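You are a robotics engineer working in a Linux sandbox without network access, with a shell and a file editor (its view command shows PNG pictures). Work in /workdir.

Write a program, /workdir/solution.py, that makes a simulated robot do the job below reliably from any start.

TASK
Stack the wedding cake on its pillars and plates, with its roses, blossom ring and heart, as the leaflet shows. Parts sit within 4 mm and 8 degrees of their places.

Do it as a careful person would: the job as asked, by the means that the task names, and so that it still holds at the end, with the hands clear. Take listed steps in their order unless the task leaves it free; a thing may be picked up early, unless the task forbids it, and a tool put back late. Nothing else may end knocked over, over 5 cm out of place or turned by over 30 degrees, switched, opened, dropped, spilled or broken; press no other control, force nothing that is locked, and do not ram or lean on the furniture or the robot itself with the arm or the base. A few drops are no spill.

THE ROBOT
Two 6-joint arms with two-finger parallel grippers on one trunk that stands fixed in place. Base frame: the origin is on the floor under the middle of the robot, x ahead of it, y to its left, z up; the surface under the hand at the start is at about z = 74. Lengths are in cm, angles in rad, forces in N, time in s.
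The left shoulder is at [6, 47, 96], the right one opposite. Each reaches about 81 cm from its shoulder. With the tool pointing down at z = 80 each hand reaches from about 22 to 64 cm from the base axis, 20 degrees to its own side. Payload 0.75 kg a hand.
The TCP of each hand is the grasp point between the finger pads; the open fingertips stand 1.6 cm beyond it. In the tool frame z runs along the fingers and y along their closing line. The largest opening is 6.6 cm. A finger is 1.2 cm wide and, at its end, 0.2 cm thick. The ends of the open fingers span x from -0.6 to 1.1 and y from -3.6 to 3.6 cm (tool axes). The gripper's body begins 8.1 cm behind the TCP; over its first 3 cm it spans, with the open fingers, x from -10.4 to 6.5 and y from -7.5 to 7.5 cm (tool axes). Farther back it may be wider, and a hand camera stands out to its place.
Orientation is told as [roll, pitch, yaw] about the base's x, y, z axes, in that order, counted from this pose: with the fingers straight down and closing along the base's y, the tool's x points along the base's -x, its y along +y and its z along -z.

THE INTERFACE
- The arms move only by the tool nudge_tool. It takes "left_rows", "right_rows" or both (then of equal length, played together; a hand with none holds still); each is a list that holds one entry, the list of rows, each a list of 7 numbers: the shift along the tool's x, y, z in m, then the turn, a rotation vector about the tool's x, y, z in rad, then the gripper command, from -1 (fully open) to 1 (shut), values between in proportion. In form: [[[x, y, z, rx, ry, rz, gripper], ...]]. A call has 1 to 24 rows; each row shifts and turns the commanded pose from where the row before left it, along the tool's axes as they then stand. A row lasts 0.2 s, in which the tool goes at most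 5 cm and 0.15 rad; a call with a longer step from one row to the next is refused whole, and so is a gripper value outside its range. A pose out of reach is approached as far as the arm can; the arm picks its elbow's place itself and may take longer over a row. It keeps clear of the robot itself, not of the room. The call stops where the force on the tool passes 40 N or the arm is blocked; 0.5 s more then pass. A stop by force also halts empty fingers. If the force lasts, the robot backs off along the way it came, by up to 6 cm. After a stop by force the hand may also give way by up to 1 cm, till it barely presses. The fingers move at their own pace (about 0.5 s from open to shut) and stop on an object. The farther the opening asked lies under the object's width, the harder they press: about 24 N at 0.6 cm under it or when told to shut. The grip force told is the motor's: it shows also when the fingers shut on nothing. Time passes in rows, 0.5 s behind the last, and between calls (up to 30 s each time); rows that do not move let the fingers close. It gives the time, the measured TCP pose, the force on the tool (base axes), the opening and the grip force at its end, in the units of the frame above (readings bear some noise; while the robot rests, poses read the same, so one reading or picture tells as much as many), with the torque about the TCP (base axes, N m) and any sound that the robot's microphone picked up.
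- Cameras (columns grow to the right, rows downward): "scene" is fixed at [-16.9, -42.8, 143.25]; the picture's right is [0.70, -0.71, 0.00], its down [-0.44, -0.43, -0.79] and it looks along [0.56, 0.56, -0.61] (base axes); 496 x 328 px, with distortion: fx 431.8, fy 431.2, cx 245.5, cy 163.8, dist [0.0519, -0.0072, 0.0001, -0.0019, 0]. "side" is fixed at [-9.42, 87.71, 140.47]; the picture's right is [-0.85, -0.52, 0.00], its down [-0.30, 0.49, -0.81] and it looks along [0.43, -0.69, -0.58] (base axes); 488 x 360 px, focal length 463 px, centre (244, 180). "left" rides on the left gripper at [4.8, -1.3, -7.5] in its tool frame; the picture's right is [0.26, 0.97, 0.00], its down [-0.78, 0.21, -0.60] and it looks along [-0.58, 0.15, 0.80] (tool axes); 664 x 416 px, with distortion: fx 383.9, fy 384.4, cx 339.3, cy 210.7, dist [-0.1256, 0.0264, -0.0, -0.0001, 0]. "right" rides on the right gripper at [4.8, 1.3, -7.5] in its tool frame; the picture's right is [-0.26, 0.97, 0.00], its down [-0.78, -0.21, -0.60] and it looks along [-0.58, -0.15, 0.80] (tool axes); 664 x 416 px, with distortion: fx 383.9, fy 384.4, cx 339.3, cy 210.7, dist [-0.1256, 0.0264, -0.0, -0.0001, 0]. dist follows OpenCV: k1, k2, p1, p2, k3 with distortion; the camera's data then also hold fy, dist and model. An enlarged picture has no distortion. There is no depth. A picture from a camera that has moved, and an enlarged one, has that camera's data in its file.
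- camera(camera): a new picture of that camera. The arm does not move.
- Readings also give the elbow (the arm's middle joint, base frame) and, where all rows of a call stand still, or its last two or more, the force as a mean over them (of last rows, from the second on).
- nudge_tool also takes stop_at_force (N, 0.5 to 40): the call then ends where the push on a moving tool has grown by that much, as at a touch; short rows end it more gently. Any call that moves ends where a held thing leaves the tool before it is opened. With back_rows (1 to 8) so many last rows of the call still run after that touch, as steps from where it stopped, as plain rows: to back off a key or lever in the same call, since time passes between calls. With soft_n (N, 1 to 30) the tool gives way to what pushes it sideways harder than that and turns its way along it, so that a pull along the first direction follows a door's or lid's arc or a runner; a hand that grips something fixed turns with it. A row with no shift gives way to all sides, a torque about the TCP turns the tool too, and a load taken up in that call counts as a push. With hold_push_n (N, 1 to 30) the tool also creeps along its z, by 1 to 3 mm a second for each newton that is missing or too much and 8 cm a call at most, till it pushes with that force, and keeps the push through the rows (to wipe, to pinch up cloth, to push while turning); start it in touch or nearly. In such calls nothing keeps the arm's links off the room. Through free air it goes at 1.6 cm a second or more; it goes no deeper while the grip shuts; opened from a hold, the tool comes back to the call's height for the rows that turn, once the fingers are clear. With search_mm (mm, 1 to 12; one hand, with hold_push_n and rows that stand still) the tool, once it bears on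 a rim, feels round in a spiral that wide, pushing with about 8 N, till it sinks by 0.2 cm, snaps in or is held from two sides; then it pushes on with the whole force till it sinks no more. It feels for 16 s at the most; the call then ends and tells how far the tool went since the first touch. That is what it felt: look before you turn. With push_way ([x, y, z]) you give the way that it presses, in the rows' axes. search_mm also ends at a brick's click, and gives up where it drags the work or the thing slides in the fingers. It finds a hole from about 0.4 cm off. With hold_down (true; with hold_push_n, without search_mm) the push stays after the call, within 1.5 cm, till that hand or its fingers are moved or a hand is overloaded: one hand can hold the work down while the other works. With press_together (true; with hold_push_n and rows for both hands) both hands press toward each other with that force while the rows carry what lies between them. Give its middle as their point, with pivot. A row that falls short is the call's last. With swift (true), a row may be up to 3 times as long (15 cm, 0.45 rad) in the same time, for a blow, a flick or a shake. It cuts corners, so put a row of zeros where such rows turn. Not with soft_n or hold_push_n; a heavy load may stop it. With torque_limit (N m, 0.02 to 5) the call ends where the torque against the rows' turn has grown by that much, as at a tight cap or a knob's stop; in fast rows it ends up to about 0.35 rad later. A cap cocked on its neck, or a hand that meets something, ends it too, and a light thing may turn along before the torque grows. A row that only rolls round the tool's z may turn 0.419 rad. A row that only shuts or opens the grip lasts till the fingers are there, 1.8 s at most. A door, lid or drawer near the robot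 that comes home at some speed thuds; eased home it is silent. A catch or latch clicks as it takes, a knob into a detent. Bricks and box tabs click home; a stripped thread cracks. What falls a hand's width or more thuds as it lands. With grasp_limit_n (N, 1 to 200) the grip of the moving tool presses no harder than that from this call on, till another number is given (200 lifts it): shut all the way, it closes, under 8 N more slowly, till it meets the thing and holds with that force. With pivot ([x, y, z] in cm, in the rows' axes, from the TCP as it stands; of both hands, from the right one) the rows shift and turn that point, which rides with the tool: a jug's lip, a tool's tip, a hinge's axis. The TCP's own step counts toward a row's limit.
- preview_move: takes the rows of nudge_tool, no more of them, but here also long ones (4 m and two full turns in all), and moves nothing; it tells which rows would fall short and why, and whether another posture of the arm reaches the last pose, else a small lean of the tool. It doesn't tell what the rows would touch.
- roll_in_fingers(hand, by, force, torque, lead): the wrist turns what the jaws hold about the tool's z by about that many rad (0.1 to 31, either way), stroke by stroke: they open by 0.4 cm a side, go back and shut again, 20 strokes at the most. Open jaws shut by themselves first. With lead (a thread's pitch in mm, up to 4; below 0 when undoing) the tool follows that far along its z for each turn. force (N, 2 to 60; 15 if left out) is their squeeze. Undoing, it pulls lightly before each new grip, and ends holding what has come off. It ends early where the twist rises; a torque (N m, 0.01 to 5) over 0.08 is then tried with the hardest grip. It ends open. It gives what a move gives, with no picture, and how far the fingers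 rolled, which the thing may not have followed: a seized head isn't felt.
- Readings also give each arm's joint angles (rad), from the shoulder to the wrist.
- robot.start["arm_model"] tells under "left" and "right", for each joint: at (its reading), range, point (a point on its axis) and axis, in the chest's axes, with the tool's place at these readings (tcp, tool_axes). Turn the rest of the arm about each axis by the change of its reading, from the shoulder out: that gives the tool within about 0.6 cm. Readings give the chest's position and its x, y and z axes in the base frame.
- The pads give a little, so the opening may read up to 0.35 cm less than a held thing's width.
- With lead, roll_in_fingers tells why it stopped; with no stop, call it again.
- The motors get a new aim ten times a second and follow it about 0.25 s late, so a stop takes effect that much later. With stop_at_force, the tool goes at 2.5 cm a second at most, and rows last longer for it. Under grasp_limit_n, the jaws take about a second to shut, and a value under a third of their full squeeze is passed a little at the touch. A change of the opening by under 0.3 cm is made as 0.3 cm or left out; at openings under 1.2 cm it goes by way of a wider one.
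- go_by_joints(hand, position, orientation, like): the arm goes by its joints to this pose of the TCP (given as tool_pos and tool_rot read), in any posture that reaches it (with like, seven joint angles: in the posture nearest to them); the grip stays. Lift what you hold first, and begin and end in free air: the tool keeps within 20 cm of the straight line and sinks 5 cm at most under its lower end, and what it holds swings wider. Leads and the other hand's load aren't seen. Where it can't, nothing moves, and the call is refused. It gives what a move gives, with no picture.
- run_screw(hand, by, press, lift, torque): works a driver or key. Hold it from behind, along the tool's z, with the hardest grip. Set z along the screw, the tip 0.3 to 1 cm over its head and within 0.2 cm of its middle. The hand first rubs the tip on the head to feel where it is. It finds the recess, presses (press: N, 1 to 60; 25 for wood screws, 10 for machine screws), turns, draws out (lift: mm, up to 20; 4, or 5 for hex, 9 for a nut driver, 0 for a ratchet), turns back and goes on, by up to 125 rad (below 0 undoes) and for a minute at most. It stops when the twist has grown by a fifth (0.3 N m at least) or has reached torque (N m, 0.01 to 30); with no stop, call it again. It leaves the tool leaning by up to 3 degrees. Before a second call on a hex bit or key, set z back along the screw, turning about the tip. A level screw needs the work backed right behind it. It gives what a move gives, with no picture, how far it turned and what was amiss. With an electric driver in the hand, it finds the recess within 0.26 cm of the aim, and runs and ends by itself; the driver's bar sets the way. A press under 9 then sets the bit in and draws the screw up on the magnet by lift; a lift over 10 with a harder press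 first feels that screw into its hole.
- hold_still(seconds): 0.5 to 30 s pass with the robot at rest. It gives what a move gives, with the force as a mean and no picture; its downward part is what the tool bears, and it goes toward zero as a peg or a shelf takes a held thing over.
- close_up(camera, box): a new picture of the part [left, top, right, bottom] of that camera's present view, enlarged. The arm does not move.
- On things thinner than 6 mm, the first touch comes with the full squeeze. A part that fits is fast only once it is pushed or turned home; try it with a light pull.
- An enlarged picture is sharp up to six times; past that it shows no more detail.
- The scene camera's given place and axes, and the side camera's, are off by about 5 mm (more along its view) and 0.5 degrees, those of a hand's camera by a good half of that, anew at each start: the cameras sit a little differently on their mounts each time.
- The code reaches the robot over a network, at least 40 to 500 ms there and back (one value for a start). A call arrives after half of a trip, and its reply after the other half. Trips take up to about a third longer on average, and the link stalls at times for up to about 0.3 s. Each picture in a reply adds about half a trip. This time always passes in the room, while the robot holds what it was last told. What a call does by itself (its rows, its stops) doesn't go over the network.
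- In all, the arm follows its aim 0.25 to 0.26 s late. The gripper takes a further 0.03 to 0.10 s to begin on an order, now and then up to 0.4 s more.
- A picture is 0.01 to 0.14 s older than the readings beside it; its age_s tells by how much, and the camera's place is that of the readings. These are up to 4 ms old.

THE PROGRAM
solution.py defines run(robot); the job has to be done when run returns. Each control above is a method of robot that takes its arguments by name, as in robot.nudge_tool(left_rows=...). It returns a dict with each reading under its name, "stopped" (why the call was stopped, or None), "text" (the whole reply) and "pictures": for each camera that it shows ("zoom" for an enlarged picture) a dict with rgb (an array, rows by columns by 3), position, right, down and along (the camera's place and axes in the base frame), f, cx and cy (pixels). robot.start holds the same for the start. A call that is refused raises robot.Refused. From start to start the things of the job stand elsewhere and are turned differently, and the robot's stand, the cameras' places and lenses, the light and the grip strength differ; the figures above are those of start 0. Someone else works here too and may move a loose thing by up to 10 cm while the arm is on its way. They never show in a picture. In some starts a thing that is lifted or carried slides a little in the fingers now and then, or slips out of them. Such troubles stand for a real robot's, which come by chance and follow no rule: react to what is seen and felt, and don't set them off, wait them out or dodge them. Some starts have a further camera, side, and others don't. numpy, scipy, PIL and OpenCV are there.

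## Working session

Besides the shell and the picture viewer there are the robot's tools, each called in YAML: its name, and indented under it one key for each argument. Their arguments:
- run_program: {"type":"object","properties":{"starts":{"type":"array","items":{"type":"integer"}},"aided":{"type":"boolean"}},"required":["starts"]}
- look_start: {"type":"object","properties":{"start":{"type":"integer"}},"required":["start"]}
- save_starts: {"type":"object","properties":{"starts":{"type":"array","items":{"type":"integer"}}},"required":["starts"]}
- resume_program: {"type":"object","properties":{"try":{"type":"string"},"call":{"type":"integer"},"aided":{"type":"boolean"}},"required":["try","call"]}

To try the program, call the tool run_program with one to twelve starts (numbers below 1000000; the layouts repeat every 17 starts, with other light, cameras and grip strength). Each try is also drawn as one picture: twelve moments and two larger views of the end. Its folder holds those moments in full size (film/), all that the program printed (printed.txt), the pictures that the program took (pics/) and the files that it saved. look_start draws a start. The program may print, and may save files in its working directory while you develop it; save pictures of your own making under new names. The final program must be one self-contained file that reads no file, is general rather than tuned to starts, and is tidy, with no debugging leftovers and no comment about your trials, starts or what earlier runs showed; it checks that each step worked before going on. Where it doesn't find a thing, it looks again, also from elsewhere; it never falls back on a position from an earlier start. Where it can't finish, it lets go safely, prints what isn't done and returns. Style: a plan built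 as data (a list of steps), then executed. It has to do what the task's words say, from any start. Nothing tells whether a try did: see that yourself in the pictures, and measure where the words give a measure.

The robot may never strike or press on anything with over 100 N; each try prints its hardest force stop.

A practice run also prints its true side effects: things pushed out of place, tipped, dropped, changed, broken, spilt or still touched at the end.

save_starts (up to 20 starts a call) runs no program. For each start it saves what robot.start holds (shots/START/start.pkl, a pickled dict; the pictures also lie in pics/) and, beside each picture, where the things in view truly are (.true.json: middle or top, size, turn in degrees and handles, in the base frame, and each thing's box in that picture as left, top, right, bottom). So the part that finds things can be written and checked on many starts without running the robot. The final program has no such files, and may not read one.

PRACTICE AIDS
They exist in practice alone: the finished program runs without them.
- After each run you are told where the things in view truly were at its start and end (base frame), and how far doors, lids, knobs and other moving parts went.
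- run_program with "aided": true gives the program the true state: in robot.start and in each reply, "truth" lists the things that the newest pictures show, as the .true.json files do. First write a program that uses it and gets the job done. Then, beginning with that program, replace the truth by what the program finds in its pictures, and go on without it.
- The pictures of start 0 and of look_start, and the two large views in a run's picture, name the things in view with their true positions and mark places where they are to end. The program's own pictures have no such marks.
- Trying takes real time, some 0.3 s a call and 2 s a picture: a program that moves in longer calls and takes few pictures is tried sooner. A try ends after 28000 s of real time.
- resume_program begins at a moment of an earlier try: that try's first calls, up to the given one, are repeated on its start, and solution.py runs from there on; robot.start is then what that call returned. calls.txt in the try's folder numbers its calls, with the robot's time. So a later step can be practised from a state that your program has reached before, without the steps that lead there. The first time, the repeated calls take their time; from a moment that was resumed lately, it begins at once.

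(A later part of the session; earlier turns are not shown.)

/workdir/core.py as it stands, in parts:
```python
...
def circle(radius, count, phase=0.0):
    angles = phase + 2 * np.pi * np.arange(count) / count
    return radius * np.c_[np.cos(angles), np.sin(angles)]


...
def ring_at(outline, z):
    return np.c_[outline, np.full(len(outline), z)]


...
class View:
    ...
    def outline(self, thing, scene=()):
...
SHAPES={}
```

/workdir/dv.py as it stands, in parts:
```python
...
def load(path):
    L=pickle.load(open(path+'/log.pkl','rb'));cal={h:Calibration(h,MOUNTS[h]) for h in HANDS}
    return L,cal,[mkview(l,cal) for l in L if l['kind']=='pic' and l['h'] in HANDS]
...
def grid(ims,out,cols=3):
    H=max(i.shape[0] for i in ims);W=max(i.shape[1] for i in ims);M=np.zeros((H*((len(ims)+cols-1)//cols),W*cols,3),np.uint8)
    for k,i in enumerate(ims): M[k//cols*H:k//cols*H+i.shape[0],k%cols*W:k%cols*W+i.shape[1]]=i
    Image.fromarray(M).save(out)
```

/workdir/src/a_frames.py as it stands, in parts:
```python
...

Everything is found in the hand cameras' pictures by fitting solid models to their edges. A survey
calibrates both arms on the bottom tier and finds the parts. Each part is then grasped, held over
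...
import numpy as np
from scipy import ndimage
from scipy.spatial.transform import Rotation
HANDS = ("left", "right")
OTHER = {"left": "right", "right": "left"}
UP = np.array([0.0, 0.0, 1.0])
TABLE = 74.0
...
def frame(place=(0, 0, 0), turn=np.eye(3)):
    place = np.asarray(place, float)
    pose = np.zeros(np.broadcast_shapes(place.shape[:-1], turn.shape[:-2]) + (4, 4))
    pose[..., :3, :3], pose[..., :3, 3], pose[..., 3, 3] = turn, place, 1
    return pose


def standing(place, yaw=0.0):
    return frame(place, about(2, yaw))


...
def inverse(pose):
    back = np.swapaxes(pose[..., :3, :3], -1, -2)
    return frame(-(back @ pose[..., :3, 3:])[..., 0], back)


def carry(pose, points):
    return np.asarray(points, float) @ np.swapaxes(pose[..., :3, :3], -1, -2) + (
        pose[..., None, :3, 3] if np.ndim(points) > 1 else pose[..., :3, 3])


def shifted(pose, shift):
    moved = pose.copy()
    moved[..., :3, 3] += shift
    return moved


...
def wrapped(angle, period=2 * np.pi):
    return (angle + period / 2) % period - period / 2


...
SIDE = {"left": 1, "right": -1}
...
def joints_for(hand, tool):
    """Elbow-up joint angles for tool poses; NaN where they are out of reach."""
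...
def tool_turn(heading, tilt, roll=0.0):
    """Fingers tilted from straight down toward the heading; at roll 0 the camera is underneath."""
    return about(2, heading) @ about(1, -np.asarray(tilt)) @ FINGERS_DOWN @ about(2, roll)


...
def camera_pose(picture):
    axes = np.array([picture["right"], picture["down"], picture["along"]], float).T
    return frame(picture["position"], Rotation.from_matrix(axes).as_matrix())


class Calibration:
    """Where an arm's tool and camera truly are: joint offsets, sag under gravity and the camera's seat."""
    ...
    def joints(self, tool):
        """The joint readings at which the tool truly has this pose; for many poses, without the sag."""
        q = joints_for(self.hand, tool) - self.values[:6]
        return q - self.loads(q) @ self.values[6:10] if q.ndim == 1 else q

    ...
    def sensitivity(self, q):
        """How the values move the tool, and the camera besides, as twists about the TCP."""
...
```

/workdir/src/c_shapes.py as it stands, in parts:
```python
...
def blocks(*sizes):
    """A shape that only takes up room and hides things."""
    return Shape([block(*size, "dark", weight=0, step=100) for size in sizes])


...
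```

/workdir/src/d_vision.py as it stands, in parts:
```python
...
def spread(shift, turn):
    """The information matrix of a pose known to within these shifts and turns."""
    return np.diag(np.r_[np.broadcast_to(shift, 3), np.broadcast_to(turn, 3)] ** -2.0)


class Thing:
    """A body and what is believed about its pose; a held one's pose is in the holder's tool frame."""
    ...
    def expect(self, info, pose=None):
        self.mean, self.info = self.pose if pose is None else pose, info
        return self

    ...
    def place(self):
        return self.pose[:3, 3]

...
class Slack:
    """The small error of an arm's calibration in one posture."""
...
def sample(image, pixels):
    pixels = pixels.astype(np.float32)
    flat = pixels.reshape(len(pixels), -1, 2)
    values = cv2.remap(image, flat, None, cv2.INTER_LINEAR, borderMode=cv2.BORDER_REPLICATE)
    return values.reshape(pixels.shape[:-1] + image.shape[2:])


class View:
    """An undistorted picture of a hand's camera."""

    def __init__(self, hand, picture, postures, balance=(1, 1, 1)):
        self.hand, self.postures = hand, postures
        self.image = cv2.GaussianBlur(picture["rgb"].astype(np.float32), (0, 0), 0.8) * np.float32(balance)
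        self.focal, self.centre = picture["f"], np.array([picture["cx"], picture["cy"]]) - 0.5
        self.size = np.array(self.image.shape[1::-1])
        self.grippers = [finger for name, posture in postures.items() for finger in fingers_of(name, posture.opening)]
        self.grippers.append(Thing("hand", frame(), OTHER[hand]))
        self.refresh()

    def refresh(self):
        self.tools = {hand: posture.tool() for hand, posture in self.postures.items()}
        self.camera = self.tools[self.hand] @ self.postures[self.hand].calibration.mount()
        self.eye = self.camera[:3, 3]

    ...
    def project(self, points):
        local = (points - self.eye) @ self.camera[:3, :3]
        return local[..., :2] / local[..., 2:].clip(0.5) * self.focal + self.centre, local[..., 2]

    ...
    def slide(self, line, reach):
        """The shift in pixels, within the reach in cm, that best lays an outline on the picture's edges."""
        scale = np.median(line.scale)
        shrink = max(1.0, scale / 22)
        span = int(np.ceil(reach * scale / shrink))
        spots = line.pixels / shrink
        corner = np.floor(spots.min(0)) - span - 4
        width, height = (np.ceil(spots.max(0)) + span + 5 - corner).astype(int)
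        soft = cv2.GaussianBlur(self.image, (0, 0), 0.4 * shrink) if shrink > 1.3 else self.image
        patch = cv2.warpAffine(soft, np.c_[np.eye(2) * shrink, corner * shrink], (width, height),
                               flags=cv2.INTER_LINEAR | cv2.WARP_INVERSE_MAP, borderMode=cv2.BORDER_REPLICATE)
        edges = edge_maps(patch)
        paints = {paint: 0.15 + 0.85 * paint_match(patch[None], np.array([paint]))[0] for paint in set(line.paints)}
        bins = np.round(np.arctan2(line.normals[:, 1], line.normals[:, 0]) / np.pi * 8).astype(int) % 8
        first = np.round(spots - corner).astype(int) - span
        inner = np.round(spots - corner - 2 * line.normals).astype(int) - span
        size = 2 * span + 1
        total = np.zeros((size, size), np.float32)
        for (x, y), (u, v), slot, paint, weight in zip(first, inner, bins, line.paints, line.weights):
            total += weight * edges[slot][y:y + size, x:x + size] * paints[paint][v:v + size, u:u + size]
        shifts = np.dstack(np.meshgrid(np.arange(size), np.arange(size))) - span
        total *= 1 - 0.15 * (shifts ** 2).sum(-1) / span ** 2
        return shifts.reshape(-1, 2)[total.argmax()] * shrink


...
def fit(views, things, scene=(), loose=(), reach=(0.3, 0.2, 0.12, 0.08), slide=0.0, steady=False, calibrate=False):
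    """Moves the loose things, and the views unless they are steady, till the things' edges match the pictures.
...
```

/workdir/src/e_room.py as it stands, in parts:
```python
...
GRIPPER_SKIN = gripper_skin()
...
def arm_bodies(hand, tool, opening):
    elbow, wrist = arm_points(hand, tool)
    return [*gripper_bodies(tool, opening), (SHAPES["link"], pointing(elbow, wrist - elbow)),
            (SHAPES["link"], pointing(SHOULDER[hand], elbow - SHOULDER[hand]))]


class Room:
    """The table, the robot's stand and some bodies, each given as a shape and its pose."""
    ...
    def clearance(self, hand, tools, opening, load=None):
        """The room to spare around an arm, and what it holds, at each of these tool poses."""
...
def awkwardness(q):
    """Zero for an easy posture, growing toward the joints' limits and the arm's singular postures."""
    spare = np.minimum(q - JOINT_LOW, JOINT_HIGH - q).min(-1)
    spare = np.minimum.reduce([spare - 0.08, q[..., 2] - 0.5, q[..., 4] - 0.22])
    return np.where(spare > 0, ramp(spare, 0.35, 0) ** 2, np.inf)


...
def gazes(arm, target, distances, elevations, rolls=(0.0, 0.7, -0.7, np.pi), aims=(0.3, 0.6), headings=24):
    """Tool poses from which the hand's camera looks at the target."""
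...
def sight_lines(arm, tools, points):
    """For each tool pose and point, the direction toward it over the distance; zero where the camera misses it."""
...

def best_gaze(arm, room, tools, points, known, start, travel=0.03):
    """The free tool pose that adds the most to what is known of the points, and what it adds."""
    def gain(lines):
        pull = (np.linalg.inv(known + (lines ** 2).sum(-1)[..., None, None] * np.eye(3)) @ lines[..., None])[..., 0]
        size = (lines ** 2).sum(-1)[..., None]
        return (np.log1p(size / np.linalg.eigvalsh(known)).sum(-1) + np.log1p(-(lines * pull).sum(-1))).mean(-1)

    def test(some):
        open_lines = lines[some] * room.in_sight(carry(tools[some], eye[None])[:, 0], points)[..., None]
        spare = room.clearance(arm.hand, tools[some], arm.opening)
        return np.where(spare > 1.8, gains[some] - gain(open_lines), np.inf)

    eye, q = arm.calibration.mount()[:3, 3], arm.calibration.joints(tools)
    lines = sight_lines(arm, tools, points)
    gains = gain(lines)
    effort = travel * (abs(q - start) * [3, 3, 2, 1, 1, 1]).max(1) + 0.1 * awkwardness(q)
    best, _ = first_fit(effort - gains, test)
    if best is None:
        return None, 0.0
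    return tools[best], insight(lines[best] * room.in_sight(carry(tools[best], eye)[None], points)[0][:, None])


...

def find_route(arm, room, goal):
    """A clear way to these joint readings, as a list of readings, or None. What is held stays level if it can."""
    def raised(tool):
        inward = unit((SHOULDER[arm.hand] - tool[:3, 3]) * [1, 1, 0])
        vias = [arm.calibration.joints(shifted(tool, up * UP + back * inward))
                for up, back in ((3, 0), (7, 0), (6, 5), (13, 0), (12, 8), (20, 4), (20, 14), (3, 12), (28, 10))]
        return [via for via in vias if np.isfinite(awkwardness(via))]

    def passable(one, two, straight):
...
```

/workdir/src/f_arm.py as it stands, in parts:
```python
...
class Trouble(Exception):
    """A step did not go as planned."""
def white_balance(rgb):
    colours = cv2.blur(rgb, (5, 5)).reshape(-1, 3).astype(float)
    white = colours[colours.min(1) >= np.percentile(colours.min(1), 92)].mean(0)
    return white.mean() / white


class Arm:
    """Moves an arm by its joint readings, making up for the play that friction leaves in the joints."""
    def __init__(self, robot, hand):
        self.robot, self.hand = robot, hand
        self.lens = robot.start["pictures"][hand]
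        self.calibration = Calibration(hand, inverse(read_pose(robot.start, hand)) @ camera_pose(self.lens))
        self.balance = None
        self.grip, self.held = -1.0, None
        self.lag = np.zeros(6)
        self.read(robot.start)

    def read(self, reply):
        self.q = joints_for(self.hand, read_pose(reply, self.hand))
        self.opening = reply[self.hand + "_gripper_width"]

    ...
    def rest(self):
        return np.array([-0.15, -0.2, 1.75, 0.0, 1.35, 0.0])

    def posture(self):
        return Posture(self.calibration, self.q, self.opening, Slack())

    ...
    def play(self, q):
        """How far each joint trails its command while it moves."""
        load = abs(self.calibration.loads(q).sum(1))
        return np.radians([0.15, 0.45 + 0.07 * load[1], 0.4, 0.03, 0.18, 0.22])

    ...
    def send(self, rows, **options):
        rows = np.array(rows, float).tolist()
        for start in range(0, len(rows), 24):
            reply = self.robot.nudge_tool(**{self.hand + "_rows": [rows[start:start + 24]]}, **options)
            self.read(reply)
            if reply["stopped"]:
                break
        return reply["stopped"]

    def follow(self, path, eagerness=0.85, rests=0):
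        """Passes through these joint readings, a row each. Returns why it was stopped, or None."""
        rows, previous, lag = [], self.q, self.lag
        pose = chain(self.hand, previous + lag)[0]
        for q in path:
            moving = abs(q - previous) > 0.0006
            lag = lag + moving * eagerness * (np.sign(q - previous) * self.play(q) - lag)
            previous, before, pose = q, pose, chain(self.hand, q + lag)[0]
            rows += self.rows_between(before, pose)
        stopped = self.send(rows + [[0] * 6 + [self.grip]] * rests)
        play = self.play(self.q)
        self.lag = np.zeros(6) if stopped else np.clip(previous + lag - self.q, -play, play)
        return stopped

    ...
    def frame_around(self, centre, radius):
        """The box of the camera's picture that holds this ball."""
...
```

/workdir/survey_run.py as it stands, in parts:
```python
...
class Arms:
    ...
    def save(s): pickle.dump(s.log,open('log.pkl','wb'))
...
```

```bash
cd /workdir; python - <<'E'
def sub(p,*pairs):
    s=open(p).read()
    for a,b in pairs:
        assert s.count(a)==1,(p,a,s.count(a));s=s.replace(a,b)
    open(p,'w').write(s)
sub('src/e_room.py',('''        pull = (np.linalg.inv(known + (lines ** 2).sum(-1)[..., None, None] * np.eye(3)) @ lines[..., None])[..., 0]
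        size = (lines ** 2).sum(-1)[..., None]
        return (np.log1p(size / np.linalg.eigvalsh(known)).sum(-1) + np.log1p(-(lines * pull).sum(-1))).mean(-1)
''','''        squares = (np.swapaxes(lines, 0, 1) @ axes) ** 2
        grown = sizes[:, None] + squares.sum(-1, keepdims=True)
        return np.log((grown / sizes[:, None]).prod(-1) * (1 - (squares / grown).sum(-1))).mean(0)
'''),('''    lines = sight_lines(arm, tools, points)
    gains''','''    (sizes, axes), lines = np.linalg.eigh(known), sight_lines(arm, tools, points)
    gains'''))
sub('src/f_arm.py',('''        self.lag = np.zeros(6)
        self.read(robot.start)
''','''        self.read(robot.start)
        self.command, self.slack = self.q, Slack()
'''),('self.opening, Slack())','self.opening, self.slack)'),
('''        rows, previous, lag = [], self.q, self.lag
''','''        rows, previous, lag = [], self.q, np.clip(self.command - self.q, -self.play(self.q), self.play(self.q))
'''),('''        play = self.play(self.q)
        self.lag = np.zeros(6) if stopped else np.clip(previous + lag - self.q, -play, play)
''','''        self.command, self.slack = self.q if stopped else previous + lag, Slack()
'''))
sub('src/d_vision.py',('''        self.image = cv2.GaussianBlur(picture["rgb"].astype(np.float32), (0, 0), 0.8) * np.float32(balance)
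''','''        soft = cv2.GaussianBlur(picture["rgb"].astype(np.float32), (0, 0), 0.8)
        self.image = np.uint8(soft * np.float32(balance / np.max(balance)) + 0.5)
'''),('''    return values.reshape(pixels.shape[:-1] + image.shape[2:])''','''    return np.float32(values).reshape(pixels.shape[:-1] + image.shape[2:])'''),
('''        patch = cv2.warpAffine(soft, np.c_[np.eye(2) * shrink, corner * shrink], (width, height),
                               flags=cv2.INTER_LINEAR | cv2.WARP_INVERSE_MAP, borderMode=cv2.BORDER_REPLICATE)
''','''        patch = sample(soft, (np.dstack(np.meshgrid(np.arange(width), np.arange(height))) + corner) * shrink)
'''),('postures, balance=(1, 1, 1)):','postures, balance):'))
E
cat > sub.py <<'E'
def sub(p,*pairs):
    s=open(p).read()
    for a,b in pairs:
        assert s.count(a)==1,(p,a,s.count(a));s=s.replace(a,b)
    open(p,'w').write(s)
E
cat > src/g_find.py <<'E'


# ---------------------------------------------------------------- finding things

CAKE_MARKS = np.vstack([[0, 0, 7.5], ring_at(CUPS, 7.1), ring_at(PEGS["bottom"], 7.0)])


def blobs(mask):
    _, _, stats, centres = cv2.connectedComponentsWithStats(
        cv2.morphologyEx(np.uint8(mask), cv2.MORPH_CLOSE, np.ones((3, 3))))
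    return centres[(stats[:, 4] > 20) & (stats[:, 4] < 1500) & (stats[:, 2:4].max(1) < 60)]


def spot_cake(view):
    """Finds the bottom tier by its green sockets and gold pegs: its pose, the marks seen and their pixels."""
    red, green, blue = (view.image + np.float32(8)).transpose(2, 0, 1)
    total = red + green + blue
    sockets = blobs(green - np.maximum(red, blue) > 0.02 * total)
    pixels = np.vstack([sockets, blobs((red - blue > 0.12 * total) & (green - blue > 0.07 * total))])
    rays = view.rays(pixels)
    spots = (view.eye + rays * (TABLE + 7.2 - view.eye[2]) / rays[:, 2:].clip(None, -0.1))[:, :2]
    unlike = (np.arange(9)[:, None] < 5) != (np.arange(len(spots)) < len(sockets))
    best, most = None, 5.0
    for centre in spots[:len(sockets)]:
        for arm in spots[:len(sockets)] - centre:
            size, angle = np.linalg.norm(arm) / CUPS[0, 0], np.arctan2(arm[1], arm[0])
            if 0.75 < size < 1.3:
                pose = standing([*centre, TABLE], wrapped(angle, np.pi / 2))
                misses = np.linalg.norm(carry(pose, size * CAKE_MARKS)[:, None, :2] - spots, axis=-1) + 9 * unlike
                merit, seen = np.exp(-(misses.min(1) / 1.2) ** 2).sum(), misses.min(1) < 1.5
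                if merit > most:
                    best, most = (pose, CAKE_MARKS[seen], pixels[misses.argmin(1)[seen]]), merit
    return best


def sight_on(view, points, pixels):
    """Gives the view the slack under which these points fall on these pixels."""
    def misses(twist):
        view.postures[view.hand].slack.twist = twist
        view.refresh()
        return np.r_[(view.project(points)[0] - pixels).ravel(), twist / [1, 1, 1, 0.03, 0.03, 0.03]]

    misses(least_squares(misses, np.zeros(6), loss="soft_l1").x)
E
sed -i 's/^from scipy import ndimage$/from scipy import ndimage\nfrom scipy.optimize import least_squares/' src/a_frames.py
cat > src/h_bench.py <<'E'


# ---------------------------------------------------------------- the robot and what it knows

class Bench:
    """Both arms, the things that have been found, and the ways to look at them."""

    def __init__(self, robot):
        self.robot = robot
        self.arms = {hand: Arm(robot, hand) for hand in HANDS}
        self.things, self.cake = [], None
        self.unknown = [(blocks((18, 90, -70, 90, TABLE, TABLE + 9.5)), frame())]

    def room(self, arm, without=(), alone=False):
        """What this arm has to keep clear of; alone leaves out the other arm."""
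        other = self.arms[OTHER[arm.hand]]
        bodies = [(thing.shape, thing.pose) for thing in self.things if not thing.holder and thing not in without]
        if not alone:
            bodies += arm_bodies(other.hand, other.tool(), other.opening)
            bodies += [(other.held.shape, other.tool() @ other.held.pose)] if other.held else []
        return Room(bodies + self.unknown)

    def travel(self, arm, goal, without=()):
        """Goes to these joint readings; the other arm makes way if it has to and is free."""
        other = self.arms[OTHER[arm.hand]]
        room = self.room(arm, without)
        gaps = [space.clearance(arm.hand, arm.calibration.tool(goal)[None], arm.opening, arm.held)[0]
                for space in (room, self.room(arm, without, alone=True))]
        path = find_route(arm, room, goal) if gaps[0] > min(gaps[1] - 0.01, 1.5) else None
        if path is None and not other.held and abs(other.q - other.rest()).max() > 0.1:
            self.travel(other, other.rest())
            path = find_route(arm, self.room(arm, without), goal)
        if path is None:
            raise Trouble(f"the {arm.hand} arm has no clear way")
        stopped = arm.follow(paced(path, 1.3 if arm.held else 2.2), rests=2)
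        if stopped:
            raise Trouble(f"the {arm.hand} arm was stopped: {stopped}")

    def look(self, arm, centre=None, radius=None):
        """A picture from this hand, enlarged around the centre if one is given."""
        whole = [0, 0, *arm.lens["rgb"].shape[1::-1]]
        reply = self.robot.close_up(camera=arm.hand, box=whole if centre is None else arm.frame_around(centre, radius))
        for each in self.arms.values():
            each.read(reply)
        picture = reply["pictures"]["zoom"]
        balance = white_balance(picture["rgb"]) if arm.balance is None else arm.balance
        return View(arm.hand, picture, {hand: each.posture() for hand, each in self.arms.items()}, balance)

    def look_from(self, arm, tool, centre=None, radius=None):
        self.travel(arm, arm.calibration.joints(tool))
        return self.look(arm, centre, radius)

    def find_cake(self):
        for hand, x, y in (("left", 27, 14), ("right", 27, -6), ("left", 23, 30), ("left", 34, 8), ("right", 25, -24)):
            arm = self.arms[hand]
            found = spot_cake(self.look_from(arm, frame([x, y, 105], tool_turn(0, 0.05))))
            if found:
                self.cake = Thing("bottom", found[0]).expect(spread([3, 3, 0.01], [0.001, 0.001, 0.1]))
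                self.things.append(self.cake)
                behind = shifted(standing(self.cake.place), [11, 0, 0])
                self.unknown += [(SHAPES["leaflet"], shifted(behind, [0, y, 0])) for y in (-18, 10)]
                return
        raise Trouble("the bottom tier was not found")

    def calibrate(self, arm, count=5):
        """Looks at the bottom tier from the postures that tell most about this arm's errors."""
        room, top = self.room(arm, alone=True), self.cake.place + 6.5 * UP
        tools = gazes(arm, top, (22, 27), (42, 58, 75), aims=(0.35, 0.5))
        tools = tools[(sight_lines(arm, tools, carry(self.cake.pose, CAKE_MARKS)).any(-1).sum(1) == 9)]
        tools = tools[::len(tools) // 150 + 1]
        tools = tools[room.clearance(arm.hand, tools, arm.opening) > 2.2]
        postures = arm.calibration.joints(tools)
        slopes = np.array([np.c_[sum(arm.calibration.sensitivity(q)), np.eye(6)[:, [0, 1, 5]]] for q in postures])
        infos = np.swapaxes(slopes, 1, 2) @ Slack().info @ slopes
        known, views = np.diag(np.r_[Calibration.SPREAD, 3, 3, 0.1] ** -2.0), []
        merits = -awkwardness(postures)
        for _ in range(2 * count):
            effort = 0.25 * abs(postures - arm.q).max(1)
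            best = (merits + np.linalg.slogdet(known + infos)[1] - effort).argmax()
            merits[best] = -np.inf
            view = self.look_from(arm, tools[best])
            found = spot_cake(view)
            if found and np.linalg.norm(found[0][:3, 3] - self.cake.place) < 9:
                sight_on(view, carry(self.cake.pose, found[1]), found[2])
                arm.balance = view.balance if arm.balance is None else arm.balance
                known, views = known + infos[best], views + [view]
                fit(views, [self.cake], calibrate=True, slide=0.5, reach=(0.4, 0.25))
            if len(views) == count:
                return views
        raise Trouble(f"the {arm.hand} hand's camera does not find the bottom tier")

    def scan(self, arm, points, count, distances=(24, 30)):
        """Pictures that between them show these points from several sides."""
        aims = points[np.linspace(0, len(points) - 1, min(len(points), 9)).astype(int)]
        tools = np.vstack([gazes(arm, aim, distances, (55, 75), headings=10, aims=(0.3, 0.5)) for aim in aims])
        tools = tools[::len(tools) // 900 + 1]
        room, known, views = self.room(arm, alone=True), np.tile(np.eye(3) / 60 ** 2, (len(points), 1, 1)), []
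        for _ in range(count):
            tool, learnt = best_gaze(arm, room, tools, points, known, arm.q, travel=0.01)
            if tool is not None:
                views.append(self.look_from(arm, tool))
                known = known + learnt
        return views

    def ground(self, hand):
        """Points over the part of the table where this arm's parts may be."""
        x, y = (grid.ravel() for grid in np.meshgrid(np.arange(-17, 21, 3.3), np.arange(0, 50, 3.3)))
        points = self.cake.place + np.c_[x, SIDE[hand] * y, np.full(len(x), 2.0)]
        return points[(np.hypot(x, y) > 12) & (points[:, 0] > 19.5) & ((x < 14) | (y > 16))]
E
python - <<'E'
from sub import sub
sub('/workdir/src/d_vision.py',('self.hand, self.postures = hand, postures','self.hand, self.postures, self.balance = hand, postures, balance'))
sub('/workdir/src/e_room.py',('''def find_route(''','''def paced(path, speed):
    """Every so many readings of a path, starting and ending gently."""
    count = int(np.ceil(len(path) / speed)) + 2
    steps = np.minimum(np.arange(1, count + 1), np.arange(count, 0, -1)).clip(None, 2.5)
    marks = np.cumsum(steps) / steps.sum() * len(path) - 1
    return np.array([np.interp(marks, np.arange(len(path)), angles) for angles in path.T]).T


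def find_route('''))
E
cat > dev_rec.py <<'E'


# ---- dev recorder
import pickle,time,resource
LOG=[]
class Rec:
    def __init__(s,robot): s._r=robot;s.start=robot.start;s.Refused=robot.Refused;LOG.append(('start',{},{k:v for k,v in robot.start.items() if k!='text'}))
    def __getattr__(s,n):
        def f(**k):
            r=getattr(s._r,n)(**k);LOG.append((n,k,{a:b for a,b in r.items() if a!='text'}));return r
        return f
E
cat > dev_survey.py <<'E'
def run(robot):
    t=time.time();B=Bench(Rec(robot))
    try:
        B.find_cake()
        for h in HANDS:
            a=B.arms[h];B.calibrate(a);B.scan(a,B.ground(h),8)
    except Trouble as e: print(e)
    finally:
        pickle.dump(LOG,open('log.pkl','wb'));print(round(time.time()-t),'s cpu',round(time.process_time()),'MB',resource.getrusage(0).ru_maxrss//1000,[n for n,_,_ in LOG].count('close_up'),LOG[-1][2]['t'])
E
cat > mk.sh <<'E'
cat src/*.py > core.py
cat core.py "$@" > solution.py
E
sh mk.sh dev_rec.py dev_survey.py; python -c "
import time;t=time.time()
from core import *
print(time.time()-t,len(GRIPPER_SKIN),{k:len(v.skin) for k,v in SHAPES.items()})"
```

```text
0.36346983909606934 610 {'bottom': 256, 'middle': 233, 'top': 193, 'long': 80, 'short': 108, 'large': 93, 'small': 100, 'pink': 83, 'red': 99, 'ring': 112, 'heart': 30, 'left tray': 56, 'right tray': 60, 'leaflet': 59, 'finger+': 79, 'finger-': 79, 'hand': 46, 'link': 12, 'stand': 40}
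```

run_program:
  starts: [6]
  aided: true

```text
start 6: the program crashed; ended at 2 s after 2 calls; force stops 0; side effects: none; picture: runs/011_start6/film.png
truly, at the start (base frame, cm): bottom cake tier middle [31.3, 10.5, 78.1], turned -90.0 degrees; pink sugar rose middle [30.6, 26.3, 76.4], turned -90.0 degrees; pink sugar rose middle [30.6, -6.3, 76.4], turned -90.0 degrees; pink sugar rose middle [28.9, 33.1, 76.4], turned 176.0 degrees; pink sugar rose middle [30.6, -11.5, 76.4], turned -90.0 degrees; red sugar rose middle [25.0, 26.3, 76.6], turned -90.0 degrees; long pillar middle [40.8, 26.3, 77.9], turned -90.0 degrees; long pillar middle [40.8, -6.3, 77.9], turned -90.0 degrees; long pillar middle [45.3, 26.8, 77.9], turned 35.0 degrees; long pillar middle [40.8, -11.5, 77.9], turned -90.0 degrees; large separator plate middle [28.2, -22.1, 76.5], turned -90.0 degrees; middle cake tier middle [44.5, 44.6, 78.0], turned -44.0 degrees; red sugar rose middle [25.0, -6.3, 76.6], turned -90.0 degrees; short pillar middle [37.4, 33.1, 77.1], turned 123.0 degrees; short pillar middle [35.8, -6.3, 77.1], turned -90.0 degrees; short pillar middle [33.6, 32.7, 77.1], turned 139.0 degrees
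truly, at the end (base frame, cm): bottom cake tier middle [31.3, 10.5, 78.1], turned -90.0 degrees; pink sugar rose middle [30.6, 26.3, 76.4], turned -90.0 degrees; pink sugar rose middle [30.6, -6.3, 76.4], turned -90.0 degrees; pink sugar rose middle [28.9, 33.1, 76.4], turned 176.0 degrees; pink sugar rose middle [30.6, -11.5, 76.4], turned -90.0 degrees; red sugar rose middle [25.0, 26.3, 76.6], turned -90.0 degrees; long pillar middle [40.8, 26.3, 77.9], turned -90.0 degrees; long pillar middle [40.8, -6.3, 77.9], turned -90.0 degrees; long pillar middle [45.3, 26.8, 77.9], turned 35.0 degrees; long pillar middle [40.8, -11.5, 77.9], turned -90.0 degrees; large separator plate middle [28.2, -22.1, 76.5], turned -90.0 degrees; middle cake tier middle [44.5, 44.6, 78.0], turned -44.0 degrees; red sugar rose middle [25.0, -6.3, 76.6], turned -90.0 degrees; short pillar middle [37.4, 33.1, 77.1], turned 123.0 degrees; short pillar middle [35.8, -6.3, 77.1], turned -90.0 degrees; short pillar middle [33.6, 32.7, 77.1], turned 139.0 degrees
Traceback (most recent call last):
  File "solution.py", line 1230, in run
    B.find_cake()
    ~~~~~~~~~~~^^
  File "solution.py", line 1162, in find_cake
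    found = spot_cake(self.look_from(arm, frame([x, y, 105], tool_turn(0, 0.05))))
                      ~~~~~~~~~~~~~~^^^^^^^^^^^^^^^^^^^^^^^^^^^^^^^^^^^^^^^^^^^^^
  File "solution.py", line 1157, in look_from
    return self.look(arm, centre, radius)
           ~~~~~~~~~^^^^^^^^^^^^^^^^^^^^^
  File "solution.py", line 1150, in look
    each.read(reply)
    ~~~~~~~~~^^^^^^^
  File "solution.py", line 993, in read
    self.q = joints_for(self.hand, read_pose(reply, self.hand))
                                   ~~~~~~~~~^^^^^^^^^^^^^^^^^^
  File "solution.py", line 154, in read_pose
    return frame(reply[hand + "_tool_pos"],
                 ~~~~~^^^^^^^^^^^^^^^^^^^^
KeyError: 'left_tool_pos'

During handling of the above exception, another exception occurred:

Traceback (most recent call last):
  File "solution.py", line 1235, in run
    pickle.dump(LOG,open('log.pkl','wb'));print(round(time.time()-t),'s cpu',round(time.process_time()),'MB',resource.getrusage(0).ru_maxrss//1000,[n for n,_,_ in LOG].count('close_up'),LOG[-1][2]['t'])
                                                                                                                                                                                          ~~~~~~~~~~^^^^^
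KeyError: 't'
```

```bash
cd /workdir; python - <<'E'
from sub import sub
sub('src/h_bench.py',('''        for each in self.arms.values():
            each.read(reply)
        picture = reply["pictures"]["zoom"]
''','''        picture = reply["pictures"]["zoom"]
        arm.q = joints_for(arm.hand, camera_pose(picture) @ inverse(arm.calibration.given_mount))
'''),('''        self.things, self.cake = [], None
''','''        for hand, arm in self.arms.items():
            arm.other = self.arms[OTHER[hand]]
        self.things, self.cake = [], None
'''),('''        other = self.arms[OTHER[arm.hand]]
        bodies''','''        other = arm.other
        bodies'''),('''        other = self.arms[OTHER[arm.hand]]
        room = self.room(arm, without)
''','''        other, room = arm.other, self.room(arm, without)
'''))
sub('src/f_arm.py',('''            self.read(reply)
''','''            self.read(reply)
            self.other.read(reply)
'''),('self.balance = None','self.other = self.balance = None'))
sub('dev_survey.py',(",LOG[-1][2]['t']",",[r['t'] for _,_,r in LOG if 't' in r][-1]"))
E
sh mk.sh dev_rec.py dev_survey.py
```

```text
(no output)
```

run_program:
  starts: [6]
  aided: true

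```text
start 6: the program ran to its end; ended at 102 s after 59 calls; force stops 0; side effects: none; picture: runs/012_start6/film.png
truly, at the start (base frame, cm): bottom cake tier middle [31.3, 10.5, 78.1], turned -90.0 degrees; pink sugar rose middle [30.6, 26.3, 76.4], turned -90.0 degrees; pink sugar rose middle [30.6, -6.3, 76.4], turned -90.0 degrees; pink sugar rose middle [28.9, 33.1, 76.4], turned 176.0 degrees; pink sugar rose middle [30.6, -11.5, 76.4], turned -90.0 degrees; red sugar rose middle [25.0, 26.3, 76.6], turned -90.0 degrees; long pillar middle [40.8, 26.3, 77.9], turned -90.0 degrees; long pillar middle [40.8, -6.3, 77.9], turned -90.0 degrees; long pillar middle [45.3, 26.8, 77.9], turned 35.0 degrees; long pillar middle [40.8, -11.5, 77.9], turned -90.0 degrees; large separator plate middle [28.2, -22.1, 76.5], turned -90.0 degrees; middle cake tier middle [44.5, 44.6, 78.0], turned -44.0 degrees; red sugar rose middle [25.0, -6.3, 76.6], turned -90.0 degrees; short pillar middle [37.4, 33.1, 77.1], turned 123.0 degrees; short pillar middle [35.8, -6.3, 77.1], turned -90.0 degrees; short pillar middle [33.6, 32.7, 77.1], turned 139.0 degrees
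truly, at the end (base frame, cm): bottom cake tier middle [31.3, 10.5, 78.1], turned -90.0 degrees; pink sugar rose middle [30.6, 26.3, 76.4], turned -90.0 degrees; pink sugar rose middle [30.6, -6.3, 76.4], turned -90.0 degrees; pink sugar rose middle [28.9, 33.1, 76.4], turned 176.0 degrees; pink sugar rose middle [30.6, -11.5, 76.4], turned -90.0 degrees; red sugar rose middle [25.0, 26.3, 76.6], turned -90.0 degrees; long pillar middle [40.8, 26.3, 77.9], turned -90.0 degrees; long pillar middle [40.8, -6.3, 77.9], turned -90.0 degrees; long pillar middle [45.3, 26.8, 77.9], turned 35.0 degrees; long pillar middle [40.8, -11.5, 77.9], turned -90.0 degrees; large separator plate middle [28.2, -22.1, 76.5], turned -90.0 degrees; middle cake tier middle [44.5, 44.6, 78.0], turned -44.0 degrees; red sugar rose middle [25.0, -6.3, 76.6], turned -90.0 degrees; short pillar middle [37.4, 33.1, 77.1], turned 123.0 degrees; short pillar middle [35.8, -6.3, 77.1], turned -90.0 degrees; short pillar middle [33.6, 32.7, 77.1], turned 139.0 degrees
51 s cpu 6 MB 162 27 101.4
```

```bash
cd /workdir; cat > dl.py <<'E'
import pickle,time,sys,os
from PIL import Image
import core
from core import *
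np.set_printoptions(precision=2,suppress=True,linewidth=200)
class Replay:
    def __init__(s,path):
        s.L=pickle.load(open(path+'/log.pkl','rb'));s.start=s.L[0][2];s.k=0
    def __getattr__(s,n):
        def f(**k):
            s.k+=1
            if s.k>=len(s.L): raise EOFError
            assert s.L[s.k][0]==n,(s.k,n,s.L[s.k][0]);return s.L[s.k][2]
        return f
def rawviews(path):
    R=Replay(path);B=Bench(R);V=[]
    for n,k,r in R.L[1:]:
        if n=='close_up':
            a=B.arms[k['camera']];p=r['pictures']['zoom'];a.q=joints_for(a.hand,camera_pose(p)@inverse(a.calibration.given_mount))
            if a.balance is None: a.balance=white_balance(p['rgb'])
            V.append(View(a.hand,p,{h:e.posture() for h,e in B.arms.items()},a.balance))
        else:
            for a in B.arms.values():
                a.read(r)
                if a.hand+'_rows' in k: a.slack=Slack()
    return B,V,R.start.get('truth')
def draw(view,things,scene=(),z=1,box=None,fingers=False,gamma=1):
    im=(255*(view.image/255)**gamma).astype(np.uint8);x0=y0=0
    if box is not None: x0,y0,x1,y1=[int(b) for b in box];x0=max(x0,0);y0=max(y0,0);im=im[y0:y1,x0:x1]
    im=cv2.resize(im,None,fx=z,fy=z,interpolation=cv2.INTER_CUBIC if z>=1 else cv2.INTER_AREA)
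    sc=list(dict.fromkeys([*scene,*things]))
    for t in list(things)+(view.grippers if fingers else []):
        ln=view.outline(t,sc)
        for p in ln.pixels:
            cv2.circle(im,tuple(np.round(((p-[x0,y0]+0.5)*z-0.5)*16).astype(int).tolist()),10,(255,0,0) if t.holder is None else (0,255,255),-1,cv2.LINE_AA,4)
    return im
def grid(ims,out='view/a.png',cols=3):
    H=max(i.shape[0] for i in ims);W=max(i.shape[1] for i in ims);M=np.zeros((H*((len(ims)+cols-1)//cols),W*cols,3),np.uint8)
    for k,i in enumerate(ims): M[k//cols*H:k//cols*H+i.shape[0],k%cols*W:k%cols*W+i.shape[1]]=i
    Image.fromarray(M).save(out)
E
python - <<'E'
from dl import *
B,V,T=rawviews('runs/012_start6');grid([draw(v,[],z=0.45) for v in V],cols=6)
E
```

```text
(no output)
```

View /workdir/view/a.png

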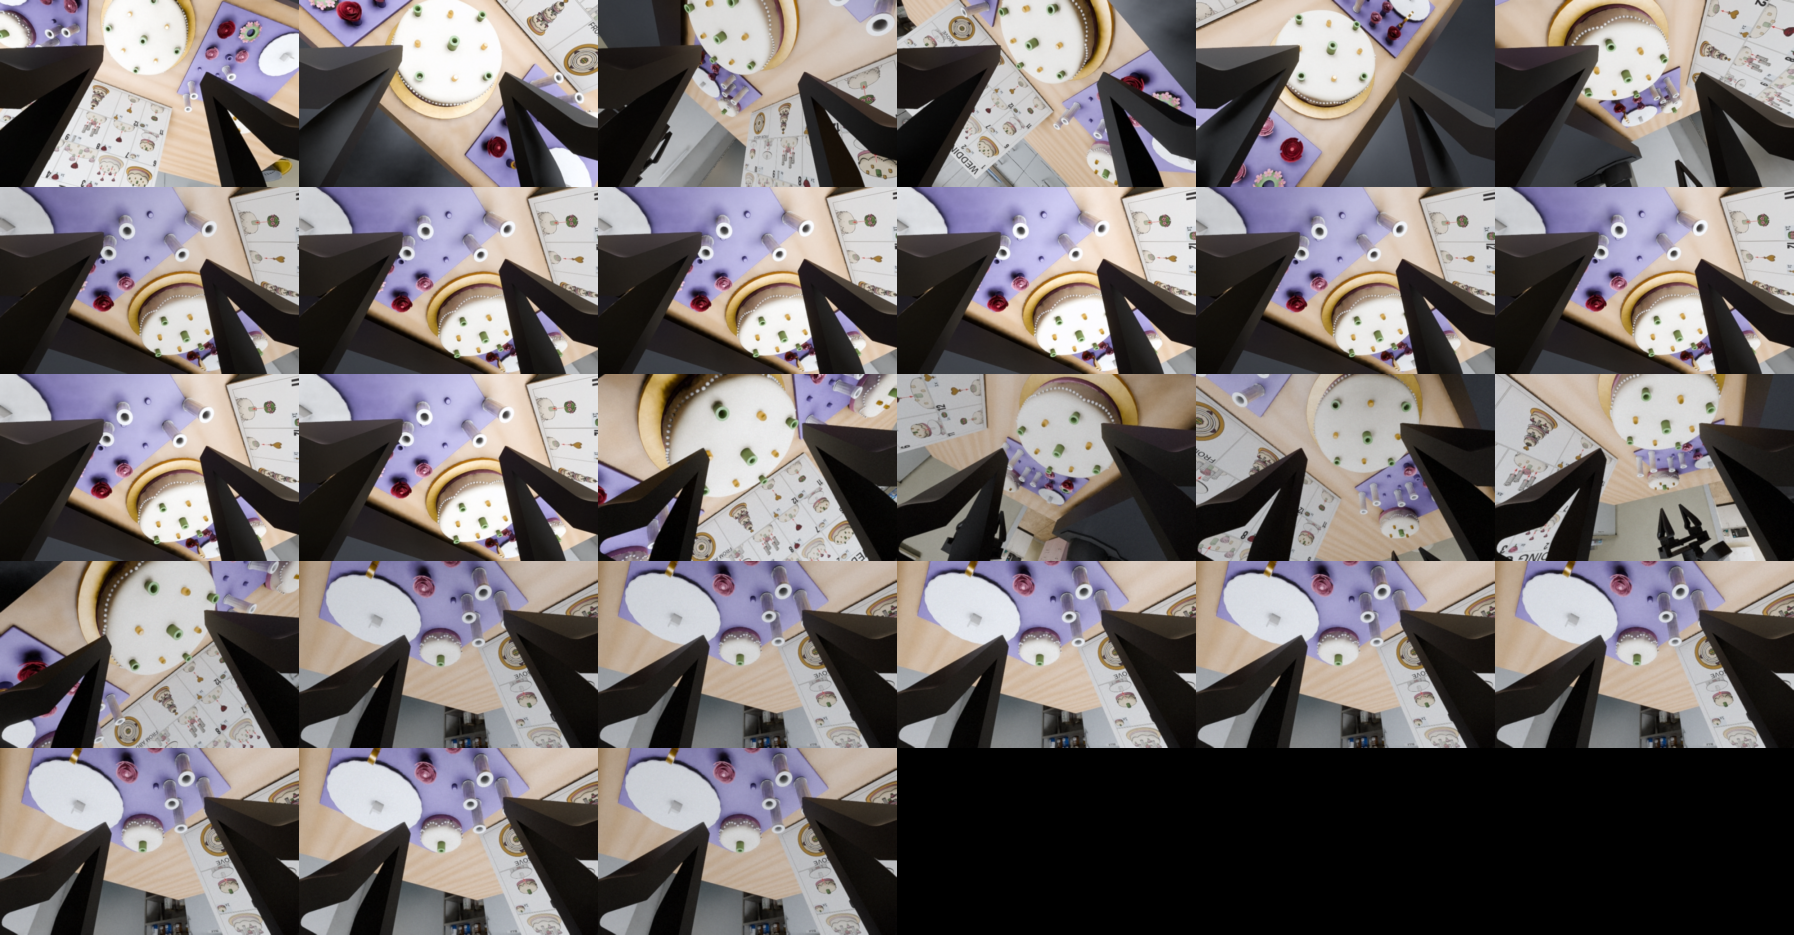

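```bash
cd /workdir; python - <<'E'
from sub import sub
sub('src/e_room.py',('''def best_gaze(arm, room, tools, points, known, start, travel=0.03):
    """The free tool pose that adds the most to what is known of the points, and what it adds."""''','''def best_gaze(arm, room, screens, tools, points, known, travel=0.03):
    """The tool pose, free in the room, that past the screens adds most to what is known of the points; and that."""'''),
('lines[some] * room.in_sight','lines[some] * screens.in_sight'),('lines[best] * room.in_sight','lines[best] * screens.in_sight'),('abs(q - start) *','abs(q - arm.q) *'))
sub('src/h_bench.py',('''alone=False):
        """What this arm has to keep clear of; alone leaves out the other arm."""''','''alone=False, seen=False):
        """What this arm has to keep clear of; alone leaves out the other arm, seen what has not been looked at."""'''),
('Room(bodies + self.unknown)','Room(bodies if seen else bodies + self.unknown)'),
('''        room, known, views = self.room(arm, alone=True), np.tile(np.eye(3) / 60 ** 2, (len(points), 1, 1)), []
''','''        room, screens = self.room(arm, alone=True), self.room(arm, alone=True, seen=True)
        known, views = np.tile(np.eye(3) / 60 ** 2, (len(points), 1, 1)), []
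'''),('best_gaze(arm, room, tools, points, known, arm.q, travel=0.01)','best_gaze(arm, room, screens, tools, points, known, travel=0.01)'))
E
sh mk.sh dev_rec.py dev_survey.py; python - <<'E'
from dl import *
R=Replay('runs/012_start6')
def wb2(rgb):
    c=cv2.blur(rgb,(5,5)).reshape(-1,3).astype(float);c=c[c.max(1)<240];w=c[c.min(1)>=np.percentile(c.min(1),92)];return w.mean()/w.mean(0),np.median(w)/np.median(w,0),np.median(w,0)
P=[(k['camera'],r['pictures']['zoom']['rgb']) for n,k,r in R.L if n=='close_up']
for h,p in P[:7]+P[14:20]: print(h,white_balance(p),*wb2(p),(p.max(2)>250).mean().round(2))
E
```

```text
left [1.   1.   1.01] [1. 1. 1.] [1. 1. 1.] [231. 232. 231.] 0.06
left [1.   1.   1.01] [0.99 1.   1.01] [1.   1.   1.01] [227. 227. 225.] 0.15
left [1.   1.   1.01] [1.   1.   1.01] [1.   1.   1.01] [221. 221. 217.] 0.0
left [1.   1.   1.01] [1.   1.   1.01] [1.   1.   1.01] [233. 232. 229.] 0.0
left [0.99 1.   1.01] [0.99 1.   1.01] [0.99 0.99 1.  ] [237. 236. 233.] 0.0
left [1.   1.   1.01] [1.   1.   1.01] [0.99 0.99 1.01] [236. 236. 232.] 0.0
left [1.   1.   1.01] [1.   1.   1.01] [1. 1. 1.] [222. 222. 220.] 0.0
right [1.   1.   1.01] [1.   1.   1.01] [1.   1.   1.01] [235. 235. 232.] 0.0
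right [0.99 1.   1.01] [0.99 1.   1.01] [1. 1. 1.] [203. 203. 201.] 0.0
right [0.99 1.   1.01] [0.99 1.   1.01] [0.99 0.99 1.02] [197. 196. 192.] 0.0
right [0.99 1.   1.01] [0.99 1.   1.01] [1.   1.   1.01] [220. 220. 217.] 0.0
right [1. 1. 1.] [1. 1. 1.] [1.   1.   1.01] [215. 215. 213.] 0.0
right [1.01 1.   0.99] [1.01 1.   0.99] [1.01 1.   0.99] [209. 211. 214.] 0.0
```

```bash
cd /workdir; python - <<'E'
from sub import sub
sub('src/f_arm.py',('''    white = colours[''','''    colours = colours[colours.max(1) < 245]
    white = colours['''))
E
sh mk.sh dev_rec.py dev_survey.py; python - <<'E'
from dl import *
B,V,T=rawviews('runs/012_start6')
B.cake=Thing('bottom',standing([31.3,10.5,74]));B.things=[B.cake];B.unknown+=[(SHAPES['leaflet'],standing([42.3,10.5+y,74])) for y in(-18,10)]
for h in HANDS:
    a=B.arms[h];out=[]
    def lf(arm,tool,*x):
        arm.q=arm.calibration.joints(tool);out.append(tool);print(tool[:3,3],arm.q)
    B.look_from=lf;P=B.ground(h);t=time.time();B.scan(a,P,8);print(time.time()-t)
    n=sight_lines(a,np.array(out),P).any(-1).sum(0)
    M=np.full((14,17),-1);ij=np.round((abs(P[:,:2]-B.cake.place[:2]+[17,0]))/3.3).astype(int);M[ij[:,0],ij[:,1]]=n
    print('\n'.join(''.join('.' if c<0 else str(c) for c in r) for r in M))
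E
```

```text
[39.22 22.87 89.21] [0.57 0.53 1.43 0.11 1.55 1.83]
[32.68 58.18 93.18] [-0.37  0.12  1.92 -0.04  1.49 -1.64]
[20.06 35.6  91.66] [ 0.75 -0.34  2.43 -0.07  1.23  0.73]
[47.73 52.12 96.82] [-0.23  0.09  1.81  0.28  1.02  2.76]
[41.11 16.62 89.21] [ 0.74  0.73  1.06 -0.06  1.72  1.39]
[32.55 57.92 91.6 ] [-0.37 -0.12  2.22 -0.03  1.03 -2.24]
[42.51 38.19 91.03] [0.06 0.2  1.87 0.37 1.16 1.75]
[39.22 22.87 89.21] [0.57 0.53 1.43 0.11 1.55 1.83]
0.13037872314453125
.................
.................
..02366544435576.
...2556655787776.
....557877887665.
....467888876663.
....557887777664.
....557777777564.
...3546787665664.
1234633477766664.
.....44456656655.
.....34444566662.
.................
.................
[ 21.61 -30.58  89.34] [ 1.14 -0.28  2.52 -0.48  0.93  0.2 ]
[ 42.53 -17.37  91.12] [0.55 0.39 1.58 0.37 1.1  2.25]
[ 34.1  -41.84  90.26] [-0.02 -0.03  2.19  0.33  1.1  -2.08]
[36.22 -7.   91.12] [0.82 0.73 1.   0.26 1.63 1.41]
[35.73 -8.19 91.74] [0.9  0.5  1.34 0.03 1.28 2.15]
[ 26.17 -34.72  88.42] [ 0.26 -0.1   2.38  0.4   1.06 -0.63]
[ 38.81 -38.3   89.45] [ 0.18  0.33  1.75  0.13  1.46 -1.73]
[ 47.3  -35.24  90.26] [ 0.14  0.37  1.63  0.33  1.21 -1.88]
0.11162471771240234
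.................
.................
..33334444434241.
...4445654466341.
....557655557753.
....467776667753.
....558887667754.
....568888877755.
...6567888666754.
2244455566656865.
.....45454446642.
.....44444354432.
.................
.................
```

```bash
cd /workdir; python - <<'E'
from sub import sub
sub('src/h_bench.py',('''                known = known + learnt
''','''                known, tools = known + learnt, tools[np.linalg.norm(tools - tool, axis=(1, 2)) > 3]
'''))
E
sh mk.sh dev_rec.py dev_survey.py
```

```text
(no output)
```

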